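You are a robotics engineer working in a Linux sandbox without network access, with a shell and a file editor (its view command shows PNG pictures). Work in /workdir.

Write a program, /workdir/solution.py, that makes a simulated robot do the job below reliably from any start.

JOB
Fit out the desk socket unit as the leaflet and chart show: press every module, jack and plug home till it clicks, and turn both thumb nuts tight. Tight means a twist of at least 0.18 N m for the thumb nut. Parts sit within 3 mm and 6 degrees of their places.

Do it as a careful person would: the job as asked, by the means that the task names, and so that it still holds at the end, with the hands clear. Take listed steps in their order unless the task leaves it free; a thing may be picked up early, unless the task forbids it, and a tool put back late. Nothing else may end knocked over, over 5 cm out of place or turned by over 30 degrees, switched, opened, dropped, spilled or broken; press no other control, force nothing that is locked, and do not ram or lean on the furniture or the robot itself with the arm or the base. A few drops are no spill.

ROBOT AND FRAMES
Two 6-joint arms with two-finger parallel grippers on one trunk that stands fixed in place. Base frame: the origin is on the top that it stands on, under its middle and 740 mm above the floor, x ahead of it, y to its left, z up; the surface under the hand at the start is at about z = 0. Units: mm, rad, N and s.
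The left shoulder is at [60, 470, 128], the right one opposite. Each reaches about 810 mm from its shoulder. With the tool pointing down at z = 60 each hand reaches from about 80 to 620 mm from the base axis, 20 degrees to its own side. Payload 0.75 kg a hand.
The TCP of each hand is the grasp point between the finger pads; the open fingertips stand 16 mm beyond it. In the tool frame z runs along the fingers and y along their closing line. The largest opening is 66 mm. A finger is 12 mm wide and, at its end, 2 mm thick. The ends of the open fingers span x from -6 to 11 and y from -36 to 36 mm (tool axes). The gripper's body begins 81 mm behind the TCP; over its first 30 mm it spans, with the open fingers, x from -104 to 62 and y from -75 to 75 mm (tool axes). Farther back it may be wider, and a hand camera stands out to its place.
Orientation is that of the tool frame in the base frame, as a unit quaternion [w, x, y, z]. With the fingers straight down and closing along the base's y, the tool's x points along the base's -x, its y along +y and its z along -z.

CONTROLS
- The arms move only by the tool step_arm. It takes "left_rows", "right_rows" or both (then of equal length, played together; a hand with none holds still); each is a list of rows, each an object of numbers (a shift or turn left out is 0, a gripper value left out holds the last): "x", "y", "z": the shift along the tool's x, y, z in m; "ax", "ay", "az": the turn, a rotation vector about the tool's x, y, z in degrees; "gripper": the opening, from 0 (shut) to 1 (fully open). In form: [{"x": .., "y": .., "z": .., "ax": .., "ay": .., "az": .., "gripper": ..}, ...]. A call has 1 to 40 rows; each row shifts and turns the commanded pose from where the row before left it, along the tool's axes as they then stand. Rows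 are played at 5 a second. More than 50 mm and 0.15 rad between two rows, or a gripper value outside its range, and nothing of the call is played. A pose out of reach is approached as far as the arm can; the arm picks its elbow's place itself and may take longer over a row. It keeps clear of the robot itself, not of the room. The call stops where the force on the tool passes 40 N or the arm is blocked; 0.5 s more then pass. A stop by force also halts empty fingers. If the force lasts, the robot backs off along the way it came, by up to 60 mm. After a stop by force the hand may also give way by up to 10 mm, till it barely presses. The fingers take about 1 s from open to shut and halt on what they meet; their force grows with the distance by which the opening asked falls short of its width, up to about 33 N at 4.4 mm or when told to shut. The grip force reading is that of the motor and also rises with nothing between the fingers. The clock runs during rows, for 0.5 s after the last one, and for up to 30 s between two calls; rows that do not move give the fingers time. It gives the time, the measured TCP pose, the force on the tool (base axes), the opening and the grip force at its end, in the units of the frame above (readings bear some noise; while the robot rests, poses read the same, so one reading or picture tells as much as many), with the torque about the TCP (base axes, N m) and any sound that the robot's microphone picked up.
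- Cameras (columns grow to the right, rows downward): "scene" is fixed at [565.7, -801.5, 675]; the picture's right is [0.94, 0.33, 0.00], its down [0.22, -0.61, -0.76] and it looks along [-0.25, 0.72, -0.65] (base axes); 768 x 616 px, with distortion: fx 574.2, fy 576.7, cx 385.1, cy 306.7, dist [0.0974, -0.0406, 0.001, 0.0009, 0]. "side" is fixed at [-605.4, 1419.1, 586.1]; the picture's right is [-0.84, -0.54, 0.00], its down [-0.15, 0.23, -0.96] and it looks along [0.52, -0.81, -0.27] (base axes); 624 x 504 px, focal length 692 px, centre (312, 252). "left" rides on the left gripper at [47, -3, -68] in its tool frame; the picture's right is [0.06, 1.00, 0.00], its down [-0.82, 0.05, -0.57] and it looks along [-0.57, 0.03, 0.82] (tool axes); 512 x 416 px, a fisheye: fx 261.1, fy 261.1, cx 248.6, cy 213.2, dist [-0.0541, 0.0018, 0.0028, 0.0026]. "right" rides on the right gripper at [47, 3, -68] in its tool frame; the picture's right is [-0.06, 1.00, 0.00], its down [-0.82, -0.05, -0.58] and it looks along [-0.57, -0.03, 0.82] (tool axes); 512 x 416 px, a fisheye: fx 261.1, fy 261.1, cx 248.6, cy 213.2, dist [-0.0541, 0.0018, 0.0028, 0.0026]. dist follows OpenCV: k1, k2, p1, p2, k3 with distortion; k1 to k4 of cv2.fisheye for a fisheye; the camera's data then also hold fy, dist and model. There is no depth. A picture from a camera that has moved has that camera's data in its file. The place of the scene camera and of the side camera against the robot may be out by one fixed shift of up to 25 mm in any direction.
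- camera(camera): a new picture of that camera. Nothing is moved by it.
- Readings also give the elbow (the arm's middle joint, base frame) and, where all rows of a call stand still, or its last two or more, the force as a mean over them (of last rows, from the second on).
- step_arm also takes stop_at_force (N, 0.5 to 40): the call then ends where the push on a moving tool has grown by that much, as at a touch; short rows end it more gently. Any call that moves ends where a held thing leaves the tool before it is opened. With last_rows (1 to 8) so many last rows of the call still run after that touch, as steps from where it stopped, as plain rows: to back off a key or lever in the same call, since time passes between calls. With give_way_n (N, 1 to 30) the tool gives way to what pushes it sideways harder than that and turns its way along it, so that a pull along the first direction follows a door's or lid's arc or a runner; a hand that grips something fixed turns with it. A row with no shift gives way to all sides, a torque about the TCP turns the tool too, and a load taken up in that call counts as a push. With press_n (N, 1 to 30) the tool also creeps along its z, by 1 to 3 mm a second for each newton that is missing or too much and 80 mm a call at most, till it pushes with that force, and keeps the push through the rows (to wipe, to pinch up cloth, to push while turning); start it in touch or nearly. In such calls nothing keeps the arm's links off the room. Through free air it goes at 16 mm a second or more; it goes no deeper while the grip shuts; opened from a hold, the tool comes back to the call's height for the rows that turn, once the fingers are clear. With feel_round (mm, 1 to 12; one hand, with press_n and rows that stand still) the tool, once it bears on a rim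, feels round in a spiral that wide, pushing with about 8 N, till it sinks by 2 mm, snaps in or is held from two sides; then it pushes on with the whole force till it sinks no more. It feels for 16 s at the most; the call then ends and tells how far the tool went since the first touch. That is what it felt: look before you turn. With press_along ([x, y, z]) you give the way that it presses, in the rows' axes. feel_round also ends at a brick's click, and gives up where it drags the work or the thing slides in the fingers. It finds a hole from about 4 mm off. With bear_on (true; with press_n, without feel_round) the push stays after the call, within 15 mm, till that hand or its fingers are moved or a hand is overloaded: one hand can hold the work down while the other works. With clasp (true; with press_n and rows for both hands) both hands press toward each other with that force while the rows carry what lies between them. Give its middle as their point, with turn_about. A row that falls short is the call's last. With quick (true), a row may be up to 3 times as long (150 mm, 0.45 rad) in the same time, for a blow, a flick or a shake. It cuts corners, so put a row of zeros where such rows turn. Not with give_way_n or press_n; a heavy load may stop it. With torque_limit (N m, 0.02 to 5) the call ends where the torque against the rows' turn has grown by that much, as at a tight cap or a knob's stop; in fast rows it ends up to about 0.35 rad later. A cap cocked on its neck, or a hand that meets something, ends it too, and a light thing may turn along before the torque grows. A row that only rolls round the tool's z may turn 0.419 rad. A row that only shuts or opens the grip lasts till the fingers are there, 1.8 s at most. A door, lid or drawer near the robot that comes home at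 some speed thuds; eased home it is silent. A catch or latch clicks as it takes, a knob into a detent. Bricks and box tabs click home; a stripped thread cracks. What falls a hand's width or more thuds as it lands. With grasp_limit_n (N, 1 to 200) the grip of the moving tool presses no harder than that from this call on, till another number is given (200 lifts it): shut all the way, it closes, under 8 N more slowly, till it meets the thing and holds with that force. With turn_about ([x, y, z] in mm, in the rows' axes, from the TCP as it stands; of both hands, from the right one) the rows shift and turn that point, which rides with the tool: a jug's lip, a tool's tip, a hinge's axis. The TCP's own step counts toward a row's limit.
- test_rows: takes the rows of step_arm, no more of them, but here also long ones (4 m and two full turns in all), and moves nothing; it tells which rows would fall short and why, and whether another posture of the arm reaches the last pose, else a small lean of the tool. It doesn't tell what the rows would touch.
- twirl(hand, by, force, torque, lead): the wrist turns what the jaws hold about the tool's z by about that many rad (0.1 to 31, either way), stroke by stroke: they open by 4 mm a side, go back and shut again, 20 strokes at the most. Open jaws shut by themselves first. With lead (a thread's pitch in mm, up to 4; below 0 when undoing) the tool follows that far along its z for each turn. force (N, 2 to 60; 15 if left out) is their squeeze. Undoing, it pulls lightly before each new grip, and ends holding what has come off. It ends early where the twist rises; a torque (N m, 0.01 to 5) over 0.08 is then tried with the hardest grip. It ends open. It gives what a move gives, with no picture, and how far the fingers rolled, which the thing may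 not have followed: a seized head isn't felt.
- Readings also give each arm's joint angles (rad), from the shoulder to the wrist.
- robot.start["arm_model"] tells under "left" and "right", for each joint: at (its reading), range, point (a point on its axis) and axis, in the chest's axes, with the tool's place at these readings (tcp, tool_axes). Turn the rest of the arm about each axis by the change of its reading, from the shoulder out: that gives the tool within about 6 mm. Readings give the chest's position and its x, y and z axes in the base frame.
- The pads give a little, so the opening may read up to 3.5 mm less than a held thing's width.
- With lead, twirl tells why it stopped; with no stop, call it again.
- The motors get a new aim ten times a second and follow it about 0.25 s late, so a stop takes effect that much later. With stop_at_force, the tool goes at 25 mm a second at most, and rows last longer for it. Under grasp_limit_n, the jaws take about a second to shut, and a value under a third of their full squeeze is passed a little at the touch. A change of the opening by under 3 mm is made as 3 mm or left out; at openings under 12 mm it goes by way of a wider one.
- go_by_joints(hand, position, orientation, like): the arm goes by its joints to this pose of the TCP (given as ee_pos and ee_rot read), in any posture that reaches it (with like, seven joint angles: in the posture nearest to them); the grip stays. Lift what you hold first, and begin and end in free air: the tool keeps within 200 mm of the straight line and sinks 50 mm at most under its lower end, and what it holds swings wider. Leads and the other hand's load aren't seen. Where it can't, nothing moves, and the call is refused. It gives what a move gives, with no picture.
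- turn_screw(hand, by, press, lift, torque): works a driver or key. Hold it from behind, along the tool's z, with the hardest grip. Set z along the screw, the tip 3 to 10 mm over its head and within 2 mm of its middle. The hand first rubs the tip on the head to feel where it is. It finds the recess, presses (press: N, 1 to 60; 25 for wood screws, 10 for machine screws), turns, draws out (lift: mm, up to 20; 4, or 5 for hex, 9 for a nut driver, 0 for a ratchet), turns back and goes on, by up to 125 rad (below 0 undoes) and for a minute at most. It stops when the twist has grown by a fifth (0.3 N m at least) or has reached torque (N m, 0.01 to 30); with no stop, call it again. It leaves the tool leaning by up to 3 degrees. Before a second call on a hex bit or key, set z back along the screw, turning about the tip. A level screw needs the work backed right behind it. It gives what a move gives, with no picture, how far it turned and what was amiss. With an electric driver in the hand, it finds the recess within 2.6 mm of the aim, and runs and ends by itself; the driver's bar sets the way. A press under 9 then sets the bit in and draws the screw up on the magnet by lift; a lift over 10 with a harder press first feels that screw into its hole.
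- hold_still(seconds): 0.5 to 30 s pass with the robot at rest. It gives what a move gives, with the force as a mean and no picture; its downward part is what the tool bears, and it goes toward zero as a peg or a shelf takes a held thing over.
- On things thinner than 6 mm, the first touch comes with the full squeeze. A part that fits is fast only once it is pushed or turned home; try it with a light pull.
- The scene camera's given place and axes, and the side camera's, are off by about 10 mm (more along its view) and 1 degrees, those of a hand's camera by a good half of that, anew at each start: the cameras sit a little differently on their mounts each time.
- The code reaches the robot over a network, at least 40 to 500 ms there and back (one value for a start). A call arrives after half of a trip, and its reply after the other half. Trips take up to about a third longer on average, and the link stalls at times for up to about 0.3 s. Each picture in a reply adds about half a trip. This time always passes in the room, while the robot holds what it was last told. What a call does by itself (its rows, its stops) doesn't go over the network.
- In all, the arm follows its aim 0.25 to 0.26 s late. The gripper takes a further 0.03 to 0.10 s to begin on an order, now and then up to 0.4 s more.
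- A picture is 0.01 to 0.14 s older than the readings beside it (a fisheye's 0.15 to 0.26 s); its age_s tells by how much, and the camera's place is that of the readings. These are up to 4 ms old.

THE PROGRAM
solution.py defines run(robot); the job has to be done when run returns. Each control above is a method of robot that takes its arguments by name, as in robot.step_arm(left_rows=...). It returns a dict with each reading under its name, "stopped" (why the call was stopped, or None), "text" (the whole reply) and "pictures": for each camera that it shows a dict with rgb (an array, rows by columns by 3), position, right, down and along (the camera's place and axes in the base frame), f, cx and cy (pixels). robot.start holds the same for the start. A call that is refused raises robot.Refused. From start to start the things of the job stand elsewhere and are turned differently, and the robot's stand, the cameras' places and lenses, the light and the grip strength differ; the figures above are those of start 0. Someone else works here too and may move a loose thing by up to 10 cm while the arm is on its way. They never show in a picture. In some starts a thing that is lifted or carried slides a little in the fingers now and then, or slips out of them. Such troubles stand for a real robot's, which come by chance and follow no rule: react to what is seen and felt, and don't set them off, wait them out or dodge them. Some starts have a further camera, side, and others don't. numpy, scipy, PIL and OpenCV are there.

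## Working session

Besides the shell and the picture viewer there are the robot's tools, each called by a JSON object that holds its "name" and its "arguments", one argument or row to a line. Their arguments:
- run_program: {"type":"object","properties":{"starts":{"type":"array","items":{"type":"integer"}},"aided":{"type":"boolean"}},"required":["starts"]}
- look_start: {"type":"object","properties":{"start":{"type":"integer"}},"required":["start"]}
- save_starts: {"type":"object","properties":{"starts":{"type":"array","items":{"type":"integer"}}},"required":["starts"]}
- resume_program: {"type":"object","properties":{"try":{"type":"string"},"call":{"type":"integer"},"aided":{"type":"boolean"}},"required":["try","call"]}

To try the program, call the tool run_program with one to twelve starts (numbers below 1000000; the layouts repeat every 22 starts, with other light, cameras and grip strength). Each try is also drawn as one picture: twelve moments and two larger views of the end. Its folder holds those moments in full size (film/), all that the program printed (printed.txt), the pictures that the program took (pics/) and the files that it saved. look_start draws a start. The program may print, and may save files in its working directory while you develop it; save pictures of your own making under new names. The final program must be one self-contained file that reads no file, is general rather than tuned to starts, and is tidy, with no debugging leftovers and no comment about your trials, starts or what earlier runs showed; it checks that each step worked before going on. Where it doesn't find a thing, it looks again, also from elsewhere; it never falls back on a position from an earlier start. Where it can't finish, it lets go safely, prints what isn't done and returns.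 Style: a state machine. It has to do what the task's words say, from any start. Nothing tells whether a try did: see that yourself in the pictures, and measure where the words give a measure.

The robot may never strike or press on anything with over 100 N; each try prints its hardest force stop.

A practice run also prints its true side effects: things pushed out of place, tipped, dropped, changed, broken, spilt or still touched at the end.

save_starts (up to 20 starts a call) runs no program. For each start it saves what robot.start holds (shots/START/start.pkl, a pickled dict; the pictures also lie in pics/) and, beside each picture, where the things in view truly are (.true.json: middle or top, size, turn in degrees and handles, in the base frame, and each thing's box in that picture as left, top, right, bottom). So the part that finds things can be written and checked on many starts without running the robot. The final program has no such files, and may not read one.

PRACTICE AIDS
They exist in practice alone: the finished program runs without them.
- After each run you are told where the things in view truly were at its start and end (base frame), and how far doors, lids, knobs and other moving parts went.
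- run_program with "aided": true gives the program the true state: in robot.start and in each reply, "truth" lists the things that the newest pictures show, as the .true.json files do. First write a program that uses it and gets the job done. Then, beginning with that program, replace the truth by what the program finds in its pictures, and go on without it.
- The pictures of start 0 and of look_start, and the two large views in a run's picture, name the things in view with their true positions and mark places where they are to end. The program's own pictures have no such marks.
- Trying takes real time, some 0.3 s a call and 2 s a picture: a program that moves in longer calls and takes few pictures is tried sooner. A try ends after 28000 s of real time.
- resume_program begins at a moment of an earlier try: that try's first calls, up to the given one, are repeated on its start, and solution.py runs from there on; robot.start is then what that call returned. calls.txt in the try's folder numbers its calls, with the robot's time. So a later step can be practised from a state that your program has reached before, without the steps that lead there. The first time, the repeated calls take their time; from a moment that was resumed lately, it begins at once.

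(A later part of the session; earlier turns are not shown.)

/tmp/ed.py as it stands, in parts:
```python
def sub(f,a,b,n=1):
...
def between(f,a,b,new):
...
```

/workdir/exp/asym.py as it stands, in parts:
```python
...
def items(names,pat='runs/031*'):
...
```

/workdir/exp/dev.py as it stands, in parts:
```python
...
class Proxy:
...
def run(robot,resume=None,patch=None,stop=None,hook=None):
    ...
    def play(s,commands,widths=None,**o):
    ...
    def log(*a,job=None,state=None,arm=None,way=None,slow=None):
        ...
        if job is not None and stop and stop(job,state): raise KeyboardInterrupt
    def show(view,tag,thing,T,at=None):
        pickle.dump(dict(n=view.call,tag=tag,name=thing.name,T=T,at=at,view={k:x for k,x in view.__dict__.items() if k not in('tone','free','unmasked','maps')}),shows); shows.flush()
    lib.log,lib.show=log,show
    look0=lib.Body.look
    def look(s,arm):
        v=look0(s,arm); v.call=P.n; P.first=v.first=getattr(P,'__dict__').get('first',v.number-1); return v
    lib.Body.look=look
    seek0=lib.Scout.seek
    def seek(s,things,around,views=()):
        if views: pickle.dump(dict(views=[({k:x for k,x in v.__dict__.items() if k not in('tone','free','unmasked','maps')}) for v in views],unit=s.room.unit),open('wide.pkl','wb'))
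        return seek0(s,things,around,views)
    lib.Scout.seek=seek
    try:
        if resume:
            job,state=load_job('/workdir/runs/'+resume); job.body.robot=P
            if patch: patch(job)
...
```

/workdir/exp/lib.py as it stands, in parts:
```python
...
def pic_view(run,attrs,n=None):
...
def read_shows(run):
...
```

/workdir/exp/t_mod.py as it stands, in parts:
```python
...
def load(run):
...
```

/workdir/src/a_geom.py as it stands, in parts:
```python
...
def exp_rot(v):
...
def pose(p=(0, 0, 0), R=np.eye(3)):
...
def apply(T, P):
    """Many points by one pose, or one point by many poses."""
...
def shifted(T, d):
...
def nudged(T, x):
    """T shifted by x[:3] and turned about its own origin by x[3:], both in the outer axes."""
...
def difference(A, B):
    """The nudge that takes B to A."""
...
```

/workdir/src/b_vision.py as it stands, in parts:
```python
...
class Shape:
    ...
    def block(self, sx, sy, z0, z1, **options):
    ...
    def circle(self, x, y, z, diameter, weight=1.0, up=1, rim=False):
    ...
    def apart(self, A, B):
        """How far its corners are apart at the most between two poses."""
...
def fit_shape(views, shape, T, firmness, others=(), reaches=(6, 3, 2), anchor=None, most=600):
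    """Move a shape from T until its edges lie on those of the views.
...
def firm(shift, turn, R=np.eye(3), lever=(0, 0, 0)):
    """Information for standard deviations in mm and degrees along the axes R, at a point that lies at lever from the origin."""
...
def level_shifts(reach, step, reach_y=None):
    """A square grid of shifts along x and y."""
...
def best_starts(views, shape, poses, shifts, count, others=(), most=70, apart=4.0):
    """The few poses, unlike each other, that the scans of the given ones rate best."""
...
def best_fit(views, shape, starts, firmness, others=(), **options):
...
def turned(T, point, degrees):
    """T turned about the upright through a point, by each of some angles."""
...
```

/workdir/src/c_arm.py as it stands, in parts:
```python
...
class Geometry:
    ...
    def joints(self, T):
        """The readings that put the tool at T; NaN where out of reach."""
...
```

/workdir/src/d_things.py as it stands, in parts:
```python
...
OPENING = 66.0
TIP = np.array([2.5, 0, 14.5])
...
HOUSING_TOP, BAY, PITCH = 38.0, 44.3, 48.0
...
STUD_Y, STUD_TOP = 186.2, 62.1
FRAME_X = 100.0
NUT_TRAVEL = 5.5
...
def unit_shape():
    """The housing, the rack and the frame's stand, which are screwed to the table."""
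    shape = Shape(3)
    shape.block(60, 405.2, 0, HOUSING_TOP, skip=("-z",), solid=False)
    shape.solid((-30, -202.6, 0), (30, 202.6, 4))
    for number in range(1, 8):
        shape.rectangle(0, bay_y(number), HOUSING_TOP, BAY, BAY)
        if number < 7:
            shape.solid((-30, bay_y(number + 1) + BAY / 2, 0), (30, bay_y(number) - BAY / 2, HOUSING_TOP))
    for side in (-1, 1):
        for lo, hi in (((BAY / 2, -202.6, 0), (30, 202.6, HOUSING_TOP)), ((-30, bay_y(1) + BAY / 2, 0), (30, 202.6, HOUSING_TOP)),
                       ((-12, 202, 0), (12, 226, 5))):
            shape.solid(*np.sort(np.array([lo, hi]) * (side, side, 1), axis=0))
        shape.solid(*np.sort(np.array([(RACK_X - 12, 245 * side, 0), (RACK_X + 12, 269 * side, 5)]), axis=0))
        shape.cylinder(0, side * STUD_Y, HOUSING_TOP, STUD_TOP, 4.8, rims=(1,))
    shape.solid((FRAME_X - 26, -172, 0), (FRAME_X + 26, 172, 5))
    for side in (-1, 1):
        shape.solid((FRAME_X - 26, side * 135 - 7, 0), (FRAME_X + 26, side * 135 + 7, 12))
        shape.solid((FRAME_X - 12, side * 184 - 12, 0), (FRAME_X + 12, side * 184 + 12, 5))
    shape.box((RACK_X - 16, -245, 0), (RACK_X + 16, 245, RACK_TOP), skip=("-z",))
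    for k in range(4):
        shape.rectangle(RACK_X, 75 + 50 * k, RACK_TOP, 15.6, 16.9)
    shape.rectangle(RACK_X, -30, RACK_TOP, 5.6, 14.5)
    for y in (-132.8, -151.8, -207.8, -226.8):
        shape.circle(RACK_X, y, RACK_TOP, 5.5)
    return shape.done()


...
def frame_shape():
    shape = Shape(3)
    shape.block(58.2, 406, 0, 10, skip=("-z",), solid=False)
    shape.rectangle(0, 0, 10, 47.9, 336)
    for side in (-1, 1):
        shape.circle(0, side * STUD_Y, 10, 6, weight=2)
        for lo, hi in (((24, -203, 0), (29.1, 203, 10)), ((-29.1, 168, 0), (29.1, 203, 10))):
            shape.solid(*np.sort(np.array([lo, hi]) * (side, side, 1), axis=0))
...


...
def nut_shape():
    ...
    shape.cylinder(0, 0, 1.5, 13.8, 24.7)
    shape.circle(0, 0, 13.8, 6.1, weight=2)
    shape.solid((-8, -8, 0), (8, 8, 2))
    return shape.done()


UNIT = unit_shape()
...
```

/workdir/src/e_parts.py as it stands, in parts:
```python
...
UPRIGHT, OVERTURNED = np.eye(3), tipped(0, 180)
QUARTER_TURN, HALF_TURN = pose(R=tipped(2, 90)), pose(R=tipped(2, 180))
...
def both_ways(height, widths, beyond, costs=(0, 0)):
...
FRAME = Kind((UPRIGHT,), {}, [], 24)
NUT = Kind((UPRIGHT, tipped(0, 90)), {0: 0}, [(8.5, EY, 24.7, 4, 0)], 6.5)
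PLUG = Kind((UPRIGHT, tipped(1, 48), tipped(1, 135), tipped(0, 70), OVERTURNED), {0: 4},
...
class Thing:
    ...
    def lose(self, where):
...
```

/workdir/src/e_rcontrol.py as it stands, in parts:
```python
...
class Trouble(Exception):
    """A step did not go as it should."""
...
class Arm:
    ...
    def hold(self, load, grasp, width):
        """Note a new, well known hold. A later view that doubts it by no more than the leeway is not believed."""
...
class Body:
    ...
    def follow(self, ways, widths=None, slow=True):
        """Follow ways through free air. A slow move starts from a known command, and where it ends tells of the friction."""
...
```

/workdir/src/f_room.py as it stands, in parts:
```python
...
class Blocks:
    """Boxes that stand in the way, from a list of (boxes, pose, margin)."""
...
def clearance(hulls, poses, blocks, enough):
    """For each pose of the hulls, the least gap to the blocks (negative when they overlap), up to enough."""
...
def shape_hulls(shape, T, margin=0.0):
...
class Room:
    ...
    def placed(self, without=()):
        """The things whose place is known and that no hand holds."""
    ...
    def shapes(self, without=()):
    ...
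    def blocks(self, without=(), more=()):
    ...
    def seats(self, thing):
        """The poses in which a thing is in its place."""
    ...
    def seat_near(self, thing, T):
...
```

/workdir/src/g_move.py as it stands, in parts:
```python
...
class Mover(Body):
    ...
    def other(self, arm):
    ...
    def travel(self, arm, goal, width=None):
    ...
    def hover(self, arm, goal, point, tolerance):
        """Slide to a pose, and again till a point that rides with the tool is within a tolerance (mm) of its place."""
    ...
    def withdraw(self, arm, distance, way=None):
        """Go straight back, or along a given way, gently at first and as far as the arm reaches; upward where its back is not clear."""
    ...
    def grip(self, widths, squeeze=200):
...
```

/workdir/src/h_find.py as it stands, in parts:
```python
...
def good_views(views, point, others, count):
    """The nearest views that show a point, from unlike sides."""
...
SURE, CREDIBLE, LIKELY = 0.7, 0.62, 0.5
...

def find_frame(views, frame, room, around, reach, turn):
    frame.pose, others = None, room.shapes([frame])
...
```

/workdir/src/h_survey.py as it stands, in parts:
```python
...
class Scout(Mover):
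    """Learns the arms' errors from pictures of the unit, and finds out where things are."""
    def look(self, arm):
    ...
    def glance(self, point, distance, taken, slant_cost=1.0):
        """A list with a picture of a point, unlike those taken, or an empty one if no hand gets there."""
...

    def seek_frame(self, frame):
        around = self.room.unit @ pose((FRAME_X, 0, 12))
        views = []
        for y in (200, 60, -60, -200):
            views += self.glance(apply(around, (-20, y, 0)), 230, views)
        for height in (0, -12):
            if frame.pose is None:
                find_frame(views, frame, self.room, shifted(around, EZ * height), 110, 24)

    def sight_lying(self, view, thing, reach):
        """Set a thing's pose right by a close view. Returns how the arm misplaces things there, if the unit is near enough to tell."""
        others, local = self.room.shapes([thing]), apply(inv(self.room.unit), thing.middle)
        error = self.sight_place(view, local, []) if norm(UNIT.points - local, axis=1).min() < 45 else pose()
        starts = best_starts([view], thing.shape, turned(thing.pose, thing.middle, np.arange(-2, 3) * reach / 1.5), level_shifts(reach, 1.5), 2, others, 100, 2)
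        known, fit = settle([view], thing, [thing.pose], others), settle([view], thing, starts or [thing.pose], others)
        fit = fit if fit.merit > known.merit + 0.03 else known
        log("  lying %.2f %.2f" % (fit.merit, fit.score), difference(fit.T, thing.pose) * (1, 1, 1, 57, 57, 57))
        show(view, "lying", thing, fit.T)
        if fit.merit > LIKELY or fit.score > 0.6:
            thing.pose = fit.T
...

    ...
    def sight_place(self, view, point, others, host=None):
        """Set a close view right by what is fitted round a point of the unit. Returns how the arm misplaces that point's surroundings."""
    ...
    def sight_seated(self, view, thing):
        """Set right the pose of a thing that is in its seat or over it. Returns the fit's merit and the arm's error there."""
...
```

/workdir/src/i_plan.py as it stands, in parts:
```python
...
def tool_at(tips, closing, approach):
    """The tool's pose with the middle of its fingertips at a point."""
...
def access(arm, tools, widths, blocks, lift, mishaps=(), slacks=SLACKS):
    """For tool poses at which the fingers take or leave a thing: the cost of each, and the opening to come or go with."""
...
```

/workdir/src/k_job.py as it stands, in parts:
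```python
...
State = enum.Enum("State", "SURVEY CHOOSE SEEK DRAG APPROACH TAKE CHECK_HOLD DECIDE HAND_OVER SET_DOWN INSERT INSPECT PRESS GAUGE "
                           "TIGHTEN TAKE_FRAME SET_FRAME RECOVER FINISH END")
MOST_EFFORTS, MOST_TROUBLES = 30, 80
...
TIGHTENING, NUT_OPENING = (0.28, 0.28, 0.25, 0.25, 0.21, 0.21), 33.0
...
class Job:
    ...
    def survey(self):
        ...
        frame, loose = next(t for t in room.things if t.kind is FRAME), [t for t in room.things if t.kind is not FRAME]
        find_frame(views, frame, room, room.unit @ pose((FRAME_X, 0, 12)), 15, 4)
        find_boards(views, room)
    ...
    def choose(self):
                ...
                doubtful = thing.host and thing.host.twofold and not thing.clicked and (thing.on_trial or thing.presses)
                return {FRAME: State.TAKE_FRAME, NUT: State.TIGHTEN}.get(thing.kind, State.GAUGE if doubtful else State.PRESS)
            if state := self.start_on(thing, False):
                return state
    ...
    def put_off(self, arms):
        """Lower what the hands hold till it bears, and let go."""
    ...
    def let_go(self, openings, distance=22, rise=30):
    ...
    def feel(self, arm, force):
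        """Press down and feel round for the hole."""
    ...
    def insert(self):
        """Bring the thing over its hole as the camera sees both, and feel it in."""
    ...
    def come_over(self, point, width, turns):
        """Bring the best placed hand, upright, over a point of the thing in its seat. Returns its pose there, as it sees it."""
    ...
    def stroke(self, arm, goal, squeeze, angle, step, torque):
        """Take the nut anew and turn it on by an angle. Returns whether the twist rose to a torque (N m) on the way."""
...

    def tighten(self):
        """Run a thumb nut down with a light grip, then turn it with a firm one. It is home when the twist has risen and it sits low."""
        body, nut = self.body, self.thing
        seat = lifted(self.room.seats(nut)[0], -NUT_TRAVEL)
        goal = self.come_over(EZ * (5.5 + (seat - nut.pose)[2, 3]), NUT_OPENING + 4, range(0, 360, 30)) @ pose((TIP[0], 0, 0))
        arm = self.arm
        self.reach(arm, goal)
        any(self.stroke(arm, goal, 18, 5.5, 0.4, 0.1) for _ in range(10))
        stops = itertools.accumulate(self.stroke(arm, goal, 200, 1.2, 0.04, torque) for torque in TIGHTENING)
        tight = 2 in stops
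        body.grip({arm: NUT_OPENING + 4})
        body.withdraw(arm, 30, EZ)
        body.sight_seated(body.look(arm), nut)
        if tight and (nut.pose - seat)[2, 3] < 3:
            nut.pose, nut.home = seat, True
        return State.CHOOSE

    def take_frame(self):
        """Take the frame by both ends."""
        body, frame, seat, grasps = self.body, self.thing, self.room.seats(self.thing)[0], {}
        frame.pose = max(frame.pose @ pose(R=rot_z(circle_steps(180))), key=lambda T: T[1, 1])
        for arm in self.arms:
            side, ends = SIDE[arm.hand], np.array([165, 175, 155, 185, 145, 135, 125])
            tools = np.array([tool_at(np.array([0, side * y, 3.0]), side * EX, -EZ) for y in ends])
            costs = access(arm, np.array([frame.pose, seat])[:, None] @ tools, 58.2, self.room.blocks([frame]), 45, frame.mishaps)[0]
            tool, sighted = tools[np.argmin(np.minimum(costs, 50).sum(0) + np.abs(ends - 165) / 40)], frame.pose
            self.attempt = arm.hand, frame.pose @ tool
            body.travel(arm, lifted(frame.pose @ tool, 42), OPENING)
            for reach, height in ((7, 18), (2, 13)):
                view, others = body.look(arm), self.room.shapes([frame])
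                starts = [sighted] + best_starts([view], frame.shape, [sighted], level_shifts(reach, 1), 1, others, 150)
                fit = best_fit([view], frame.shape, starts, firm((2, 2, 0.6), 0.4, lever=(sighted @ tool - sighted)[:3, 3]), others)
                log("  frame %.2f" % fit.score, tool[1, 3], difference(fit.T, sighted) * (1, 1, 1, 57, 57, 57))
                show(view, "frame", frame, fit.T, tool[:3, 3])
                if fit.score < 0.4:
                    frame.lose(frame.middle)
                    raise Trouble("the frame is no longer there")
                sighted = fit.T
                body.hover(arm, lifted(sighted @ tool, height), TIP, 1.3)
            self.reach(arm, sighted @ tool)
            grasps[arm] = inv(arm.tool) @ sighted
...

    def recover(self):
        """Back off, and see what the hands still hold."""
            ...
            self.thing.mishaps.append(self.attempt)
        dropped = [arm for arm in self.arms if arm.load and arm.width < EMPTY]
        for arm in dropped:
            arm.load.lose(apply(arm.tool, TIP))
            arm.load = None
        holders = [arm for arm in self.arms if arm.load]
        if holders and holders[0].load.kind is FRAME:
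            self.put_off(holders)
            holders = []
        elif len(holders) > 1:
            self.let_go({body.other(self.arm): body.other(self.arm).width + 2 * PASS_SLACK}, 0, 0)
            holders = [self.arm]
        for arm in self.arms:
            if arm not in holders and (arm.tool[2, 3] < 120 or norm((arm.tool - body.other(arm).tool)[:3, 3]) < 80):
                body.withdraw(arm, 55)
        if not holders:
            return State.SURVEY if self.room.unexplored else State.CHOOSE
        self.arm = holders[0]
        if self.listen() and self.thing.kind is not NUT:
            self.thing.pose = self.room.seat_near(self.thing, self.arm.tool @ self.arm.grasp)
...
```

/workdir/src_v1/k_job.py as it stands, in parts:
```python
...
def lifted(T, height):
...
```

View /workdir/v/a.png

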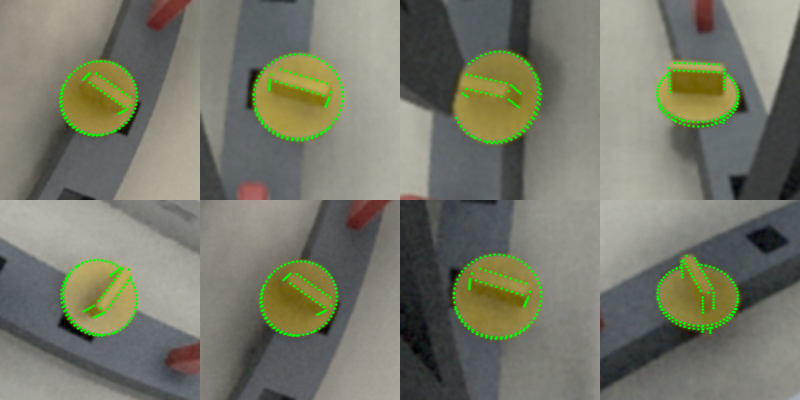

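```bash
cd /workdir && cat > /tmp/e5.py <<'E'
import sys; sys.path.insert(0,'exp')
from ed import *
sub('src/e_parts.py','[(8.5, EY, 24.7, 4, 0)]','both_ways(8.5, (24.7, 24.7), 4)')
sub('src/d_things.py','''    shape.circle(0, 0, 13.8, 6.1, weight=2)
''','''    shape.circle(0, 0, 13.8, 6.1, weight=2)
    shape.circle(0, 0, 0, 6.1, weight=2, up=-1)
''')
f='src/h_find.py'
between(f,'def find_frame',None,'''def find_frame(views, frame, room, heights, reach, turn):
    """Look for the frame round its stand, within a reach (mm) and a turn (degrees), at some heights."""
    frame.pose, others, fits = None, room.shapes([frame]), []
    near = [v for y in (-140, 140) for v in good_views(views, apply(room.unit, (FRAME_X - reach / 2, y, 40)), others, 2)]
    for height in heights:
        around = room.unit @ pose((FRAME_X, 0, height))
        starts = best_starts(near, frame.shape, turned(around, around[:3, 3], np.arange(-turn, turn + 1, 2)), level_shifts(reach, 3), 4, others, 90)
        fits += [fit_shape(near, frame.shape, T, firm((8, 8, 4), (3, 3, 3)), others, (8, 5, 3, 2), most=300) for T in starts]
    gaps = clearance(shape_hulls(frame.shape, pose()), np.array([fit.T for fit in fits]), Blocks([(UNIT.boxes[UNIT.boxes[:, 1, 2] < 50], room.unit, 0)]), 1)
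    best = max((fit for fit, gap in zip(fits, gaps) if gap > -4), key=lambda fit: fit.score * fit.seen ** 0.2, default=Fit(None))
    log("frame", *["%.2f/%d/%.0f/%.0f" % (fit.score, fit.seen, fit.T[2, 3], gap) for fit, gap in zip(fits, gaps) if fit.score > 0.4])
    if best.score > LIKELY:
        frame.pose, frame.merit = best.T, best.score
        frame.entered = frame.shape.apart(best.T, room.seat_near(frame, best.T)) < 5
''')
f='src/h_survey.py'
between(f,'    def seek_frame','    def sight_lying','''    def seek_frame(self, frame):
        views = []
        for y in (200, 60, -60, -200):
            views += self.glance(apply(self.room.unit, (FRAME_X / 2, y, 25)), 230, views)
        find_frame(views, frame, self.room, (0, STAND_TOP, HOUSING_TOP, 50, STUD_TOP), 120, 20)

    def sight_frame(self, view, frame, T, end, reach, pitch=0):
        """Fit the frame to a close view of one of its ends, which is within a reach (mm) of T's; it may hang from it by a pitch (degrees)."""
        others, point = self.room.shapes([frame]), apply(T, end)
        poses = [pose(point, exp_rot(T[:3, 0] * rad(turn))) @ pose(-point) @ T for turn in range(-pitch, pitch + 1)]
        shifts = (level_shifts(reach, 1)[:, None] + np.outer(np.arange(-(reach // 2), reach // 2 + 1), 2 * EZ)).reshape(-1, 3)
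        fits = [fit_shape([view], frame.shape, S, firm((1.5, 1.5, 0.7), 0.6, lever=S[:3, :3] @ end), others)
                for S in [T] + best_starts([view], frame.shape, poses, shifts, 4, others, 150, 2)]
        fit = max(fits, key=lambda f: f.score - 0.02 * abs((apply(f.T, end) - point)[2]))
        log("  frame %.2f" % fit.score, apply(fit.T, end) - point, np.degrees(difference(fit.T, T)[3:]))
        show(view, "frame", frame, fit.T, end)
        return fit

''')
sub('src/d_things.py','FRAME_X = 100.0','FRAME_X, STAND_TOP = 100.0, 12.0')
sub('src/d_things.py','side * 135 + 7, 12))','side * 135 + 7, STAND_TOP))')
f='src/k_job.py'
sub(f,'"TIGHTEN TAKE_FRAME SET_FRAME RECOVER FINISH END")','"TIGHTEN TAKE_FRAME SET_FRAME INSPECT_FRAME RECOVER FINISH END")')
sub(f,'find_frame(views, frame, room, room.unit @ pose((FRAME_X, 0, 12)), 15, 4)','find_frame(views, frame, room, (STAND_TOP,), 15, 4)')
sub(f,'''                return {FRAME: State.TAKE_FRAME, NUT: State.TIGHTEN}.get(thing.kind, State.GAUGE if doubtful else State.PRESS)
''','''                special = {FRAME: State.INSPECT_FRAME if thing.entered else State.TAKE_FRAME, NUT: State.TIGHTEN}
                return special.get(thing.kind, State.GAUGE if doubtful else State.PRESS)
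''')
between(f,'    def tighten(self)','    def recover(self)','''    def tighten(self):
        """Run a thumb nut down with a light grip, then turn it with a firm one. It is home when the twist has risen and it sits low.

        One that goes on turning freely is taken off again; if it has dropped down the stud, it is upside down."""
        body, nut, stops = self.body, self.thing, 0
        seat, nut.presses = lifted(self.room.seats(nut)[0], -NUT_TRAVEL), nut.presses + 1
        goal = self.come_over(EZ * (5.5 + (seat - nut.pose)[2, 3]), NUT_OPENING + 4, range(0, 360, 30)) @ pose((TIP[0], 0, 0))
        arm = self.arm
        self.reach(arm, goal)
        any(self.stroke(arm, goal, 18, 5.5, 0.4, 0.1) for _ in range(10))
        for torque in TIGHTENING:
            if stops < 2:
                stops += self.stroke(arm, goal, 200, 1.2, 0.04, torque)
        body.grip({arm: NUT_OPENING + 4})
        body.withdraw(arm, 30, EZ)
        body.sight_seated(body.look(arm), nut)
        low = (nut.pose - seat)[2, 3] < 3
        if stops == 2 and low:
            nut.pose, nut.home = seat, True
        elif stops == 0 and nut.presses > 1:
            nut.pose, nut.entered = nut.pose @ (pose(EZ * 15.3, OVERTURNED) if low else pose()), False
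        return State.CHOOSE

    def frame_grasp(self, arm, poses):
        """The best way for a hand to hold its end of the frame in some poses."""
        side, frame, ends = SIDE[arm.hand], self.thing, np.array([165, 175, 155, 185, 145, 135, 125])
        tools = np.array([tool_at(np.array([0, side * y, 3.0]), side * EX, -EZ) for y in ends])
        costs = access(arm, np.array(poses)[:, None] @ tools, FRAME_WIDTH, self.room.blocks([frame]), 45, frame.mishaps)[0]
        return tools[np.argmin(np.minimum(costs, 50).sum(0) + np.abs(ends - 165) / 40)]

    def take_frame(self):
        """Take the frame by both ends, or again by the one that has slipped while the other hand holds on."""
        body, frame, grasps = self.body, self.thing, {}
        for arm in self.holders():
            view = body.look(arm)
            frame.pose = body.sight_frame(view, frame, view.tool @ arm.grasp, inv(arm.grasp)[:3, 3], 3, 14).T
            arm.grasp = inv(view.tool) @ frame.pose
        frame.pose = max(frame.pose, frame.pose @ HALF_TURN, key=lambda T: T[1, 1])
        for arm in (arm for arm in self.arms if not arm.load):
            tool, sighted = self.frame_grasp(arm, (frame.pose, self.room.seats(frame)[0])), frame.pose
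            self.attempt = arm.hand, frame.pose @ tool
            body.travel(arm, lifted(frame.pose @ tool, 42), OPENING)
            for reach, height in ((7, 18), (2, 13)):
                fit = body.sight_frame(body.look(arm), frame, sighted, tool[:3, 3], reach)
                if fit.score < 0.4:
                    frame.lose(frame.middle)
                    raise Trouble("the frame is no longer there")
                sighted = fit.T
                body.hover(arm, lifted(sighted @ tool, height), TIP, 1.3)
            self.reach(arm, sighted @ tool)
            grasps[arm] = inv(arm.tool) @ sighted
        body.grip({arm: 0 for arm in grasps})
        self.detail = frame.pose
        frame.lose(frame.middle)
        if any(abs(arm.width + 0.5 - FRAME_WIDTH) > 2.5 for arm in grasps):
            body.grip({arm: OPENING for arm in grasps})
            raise Trouble("the fingers did not shut on the frame")
        for arm, grasp in grasps.items():
            arm.hold(frame, grasp, arm.width)
        return State.SET_FRAME

    def set_frame(self):
        """Carry the frame over the studs, and feel each end onto its own; if that fails, put it back on its stand."""
        body, frame, start, seat = self.body, self.thing, self.detail, self.room.seats(self.thing)[0]
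        holes, studs = {arm: EY * STUD_Y * SIDE[arm.hand] for arm in self.arms}, {}
        top = max([STUD_TOP + 4] + [apply(t.pose, t.shape.corners)[:, 2].max() for t in self.room.placed() if t.entered])
        held, over = {arm: inv(start) @ arm.tool for arm in self.arms}, lifted(seat, top + 10 - HOUSING_TOP)

        def carry(*stops):
            for A, B in zip(stops, stops[1:]):
                body.follow({arm: [arm.joints(nudged(A, difference(B, A) * k / 10) @ held[arm]) for k in range(1, 11)] for arm in self.arms})

        def above(T):
            return nudged(over, difference(T, over) * (1, 1, 0, 0, 0, 1))

        def gap(arm):
            return apply(arm.tool @ arm.grasp, holes[arm]) - studs[arm]

        carry(start, above(start), over)
        for _ in range(3):
            for arm in self.arms:
                view = body.look(arm)
                arm.grasp = inv(view.tool) @ body.sight_frame(view, frame, view.tool @ arm.grasp, holes[arm], 3).T
                studs[arm] = apply(body.sight_place(view, holes[arm] + EZ * 50, [(frame.shape, view.tool @ arm.grasp)]) @ seat, holes[arm])
                log("  gap", gap(arm))
            body.follow({arm: [arm.joints(shifted(arm.tool, (EZ * (FRAME.depth + 2) - gap(arm)) * k / 4)) for k in range(1, 5)] for arm in self.arms})
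            for arm in self.arms * 3:
                if gap(arm)[2] > 1.0:
                    self.feel(arm, 8)
                    log("  felt", *[gap(a) for a in self.arms])
            if max(gap(arm)[2] for arm in self.arms) < 8:
                body.play({arm: [arm.command] * 10 for arm in self.arms}, press_n=10)
                log("  pressed", *[gap(a) for a in self.arms])
                frame.pose, frame.entered = seat, True
                break
            body.follow({arm: [arm.joints(lifted(arm.tool, (FRAME.depth + 12 - gap(arm)[2]) * k / 8)) for k in range(1, 9)] for arm in self.arms})
        else:
            stand = self.room.unit @ pose((FRAME_X, 0, STAND_TOP))
            carry(over, above(stand), stand)
            frame.pose = stand
        self.let_go({arm: OPENING for arm in self.arms}, 35, 0)
        return State.CHOOSE

    def inspect_frame(self):
        """The frame is home when both its ends are seen to lie on the housing."""
        body, frame, seat, heights = self.body, self.thing, self.room.seats(self.thing)[0], []
        for arm in self.arms:
            hole = EY * STUD_Y * SIDE[arm.hand]
            body.travel(arm, lifted(seat @ self.frame_grasp(arm, [seat]), 38), OPENING)
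            view = body.look(arm)
            body.sight_place(view, hole + EZ * 50, [])
            fit = best_fit([view], frame.shape, lifted(seat, np.array([[0], [3], [7]])), firm((0.5, 0.5, 2), 0.7, lever=hole), self.room.shapes([frame]))
            heights.append((apply(fit.T, hole) - apply(seat, hole))[2] if fit.score > 0.35 else np.inf)
            show(view, "seated", frame, fit.T, hole)
            body.withdraw(arm, 25, EZ)
        log("  frame heights", heights)
        frame.pose, frame.entered, frame.home = seat, max(heights) < 2.5, max(heights) < 2.5
        return State.CHOOSE

    def holders(self):
        return [arm for arm in self.arms if arm.load]

''')
sub(f,'''        dropped = [arm for arm in self.arms if arm.load and arm.width < EMPTY]
''','''        dropped = [arm for arm in self.holders() if arm.width < EMPTY]
''')
sub(f,'''        holders = [arm for arm in self.arms if arm.load]
        if holders and holders[0].load.kind is FRAME:
            self.put_off(holders)
            holders = []
        elif len(holders) > 1:
            self.let_go({body.other(self.arm): body.other(self.arm).width + 2 * PASS_SLACK}, 0, 0)
            holders = [self.arm]
        for arm in self.arms:
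            if arm not in holders and (arm.tool[2, 3] < 120 or norm((arm.tool - body.other(arm).tool)[:3, 3]) < 80):
                body.withdraw(arm, 55)
        if not holders:
            return State.SURVEY if self.room.unexplored else State.CHOOSE
        self.arm = holders[0]
''','''        if self.holders() and self.thing.kind is FRAME and not dropped:
            self.put_off(self.holders())
        elif len(self.holders()) > 1:
            self.let_go({body.other(self.arm): body.other(self.arm).width + 2 * PASS_SLACK}, 0, 0)
        for arm in self.arms:
            if not arm.load and (arm.tool[2, 3] < 120 or norm((arm.tool - body.other(arm).tool)[:3, 3]) < 80):
                body.withdraw(arm, 55)
        if not self.holders():
            return State.SURVEY if self.room.unexplored else State.CHOOSE
        if self.thing.kind is FRAME:
            return State.TAKE_FRAME
        self.arm = self.holders()[0]
''')
sub(f,'''        holders = [arm for arm in self.arms if arm.load]
        if holders:
            self.put_off(holders)
''','''        if self.holders():
            self.put_off(self.holders())
''')
sub('src/d_things.py','FRAME_X, STAND_TOP = 100.0, 12.0','FRAME_X, FRAME_WIDTH, STAND_TOP = 100.0, 58.2, 12.0')
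sub('src/d_things.py','shape.block(58.2, 406,','shape.block(FRAME_WIDTH, 406,')
# dev: keep all registered views
sub('exp/dev.py','''    seek0=lib.Scout.seek''','''    reg0=lib.Scout.registered; regs=open('views.pkl','wb')
    def registered(s,view):
        v=reg0(s,view); pickle.dump({k:x for k,x in v.__dict__.items() if k not in('tone','free','unmasked','maps')},regs); regs.flush(); return v
    lib.Scout.registered=registered
    seek0=lib.Scout.seek''')
E
python /tmp/e5.py && cat > exp/t_frame.py <<'E'
import sys; sys.path.insert(0,'/workdir/exp')
from t_mod import *
import types
for run in sorted(glob.glob('runs/035*')):
    views,job,L,off=load(run); room=job.room; fr=[t for t in room.things if t.kind is FRAME][0]; old=fr.pose
    t0=time.process_time(); find_frame(views,fr,room,(STAND_TOP,),15,4); a=fr.shape.apart(fr.pose,old)
    t0=time.process_time(); find_frame(views,fr,room,(0, STAND_TOP, HOUSING_TOP, 50, STUD_TOP), 120, 20); out=['%.1f %.1f %.0fs'%(a,fr.shape.apart(fr.pose,old),time.process_time()-t0)]
    me=types.SimpleNamespace(room=types.SimpleNamespace(shapes=lambda w:[(UNIT,room.unit)]))
    for k,s in enumerate([s for s in read_shows(run) if s['tag']=='frame'][:4]):
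        v=pic_view(run,s['view']); f=Scout.sight_frame(me,v,fr,shifted(s['T'],(2,-3,0) if k%2==0 else (0,0,0)),s['at'],(7,2)[k%2])
        out.append('%.2f %s'%(f.score,(apply(f.T,s['at'])-apply(s['T'],s['at'])).round(1)))
    print(run[-2:],*out,flush=True)
E
python exp/t_frame.py
```

```text
44 0.0 1.1 17s 0.59 [ 0.1 -0.  -0.5] 0.56 [ 0.1 -0.  -0.1] 0.63 [-0.   0.  -0.1] 0.57 [ 0.  -0.   0.1]
46 0.0 2.1 15s 0.66 [0.  0.  0.2] 0.64 [0.  0.  0.1] 0.62 [ 0.1  0.  -0.2] 0.60 [ 0.  0. -0.]
47 0.8 0.2 14s 0.66 [-0.3  0.1  1.6] 0.59 [ 0.  -0.   0.2] 0.63 [ 0.1  0.  -0.3] 0.62 [ 0.1  0.  -0. ]
48 0.0 1.3 17s 0.65 [ 0.  -0.  -0.1] 0.63 [ 0.1 -0.  -0. ] 0.68 [-0. -0.  0.] 0.64 [ 0.  0. -0.]Traceback (most recent call last):
  File "/workdir/exp/t_frame.py", line 7, in <module>
    t0=time.process_time(); find_frame(views,fr,room,(0, STAND_TOP, HOUSING_TOP, 50, STUD_TOP), 120, 20); out=['%.1f %.1f %.0fs'%(a,fr.shape.apart(fr.pose,old),time.process_time()-t0)]
                                                                                                                                    ~~~~~~~~~~~~~~^^^^^^^^^^^^^
  File "/workdir/src/b_vision.py", line 172, in apart
    return norm(apply(A, self.corners) - apply(B, self.corners), axis=1).max()
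                ~~~~~^^^^^^^^^^^^^^^^^
  File "/workdir/src/a_geom.py", line 67, in apply
    if T.ndim > 2:
       ^^^^^^
AttributeError: 'NoneType' object has no attribute 'ndim'
```

```bash
cd /workdir; cat exp/t_frame.py; wc -l src/*.py
```

```text
import sys; sys.path.insert(0,'/workdir/exp')
from t_mod import *
import types
for run in sorted(glob.glob('runs/035*')):
    views,job,L,off=load(run); room=job.room; fr=[t for t in room.things if t.kind is FRAME][0]; old=fr.pose
    t0=time.process_time(); find_frame(views,fr,room,(STAND_TOP,),15,4); a=fr.shape.apart(fr.pose,old)
    t0=time.process_time(); find_frame(views,fr,room,(0, STAND_TOP, HOUSING_TOP, 50, STUD_TOP), 120, 20); out=['%.1f %.1f %.0fs'%(a,fr.shape.apart(fr.pose,old),time.process_time()-t0)]
    me=types.SimpleNamespace(room=types.SimpleNamespace(shapes=lambda w:[(UNIT,room.unit)]))
    for k,s in enumerate([s for s in read_shows(run) if s['tag']=='frame'][:4]):
        v=pic_view(run,s['view']); f=Scout.sight_frame(me,v,fr,shifted(s['T'],(2,-3,0) if k%2==0 else (0,0,0)),s['at'],(7,2)[k%2])
        out.append('%.2f %s'%(f.score,(apply(f.T,s['at'])-apply(s['T'],s['at'])).round(1)))
    print(run[-2:],*out,flush=True)
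     6 src/0_head.py
   108 src/a_geom.py
   405 src/b_vision.py
   153 src/c_arm.py
   222 src/d_things.py
   108 src/e_parts.py
   210 src/e_rcontrol.py
   121 src/f_room.py
   144 src/g_move.py
   319 src/h_find.py
   244 src/h_survey.py
   232 src/i_plan.py
   651 src/k_job.py
  2923 total
```

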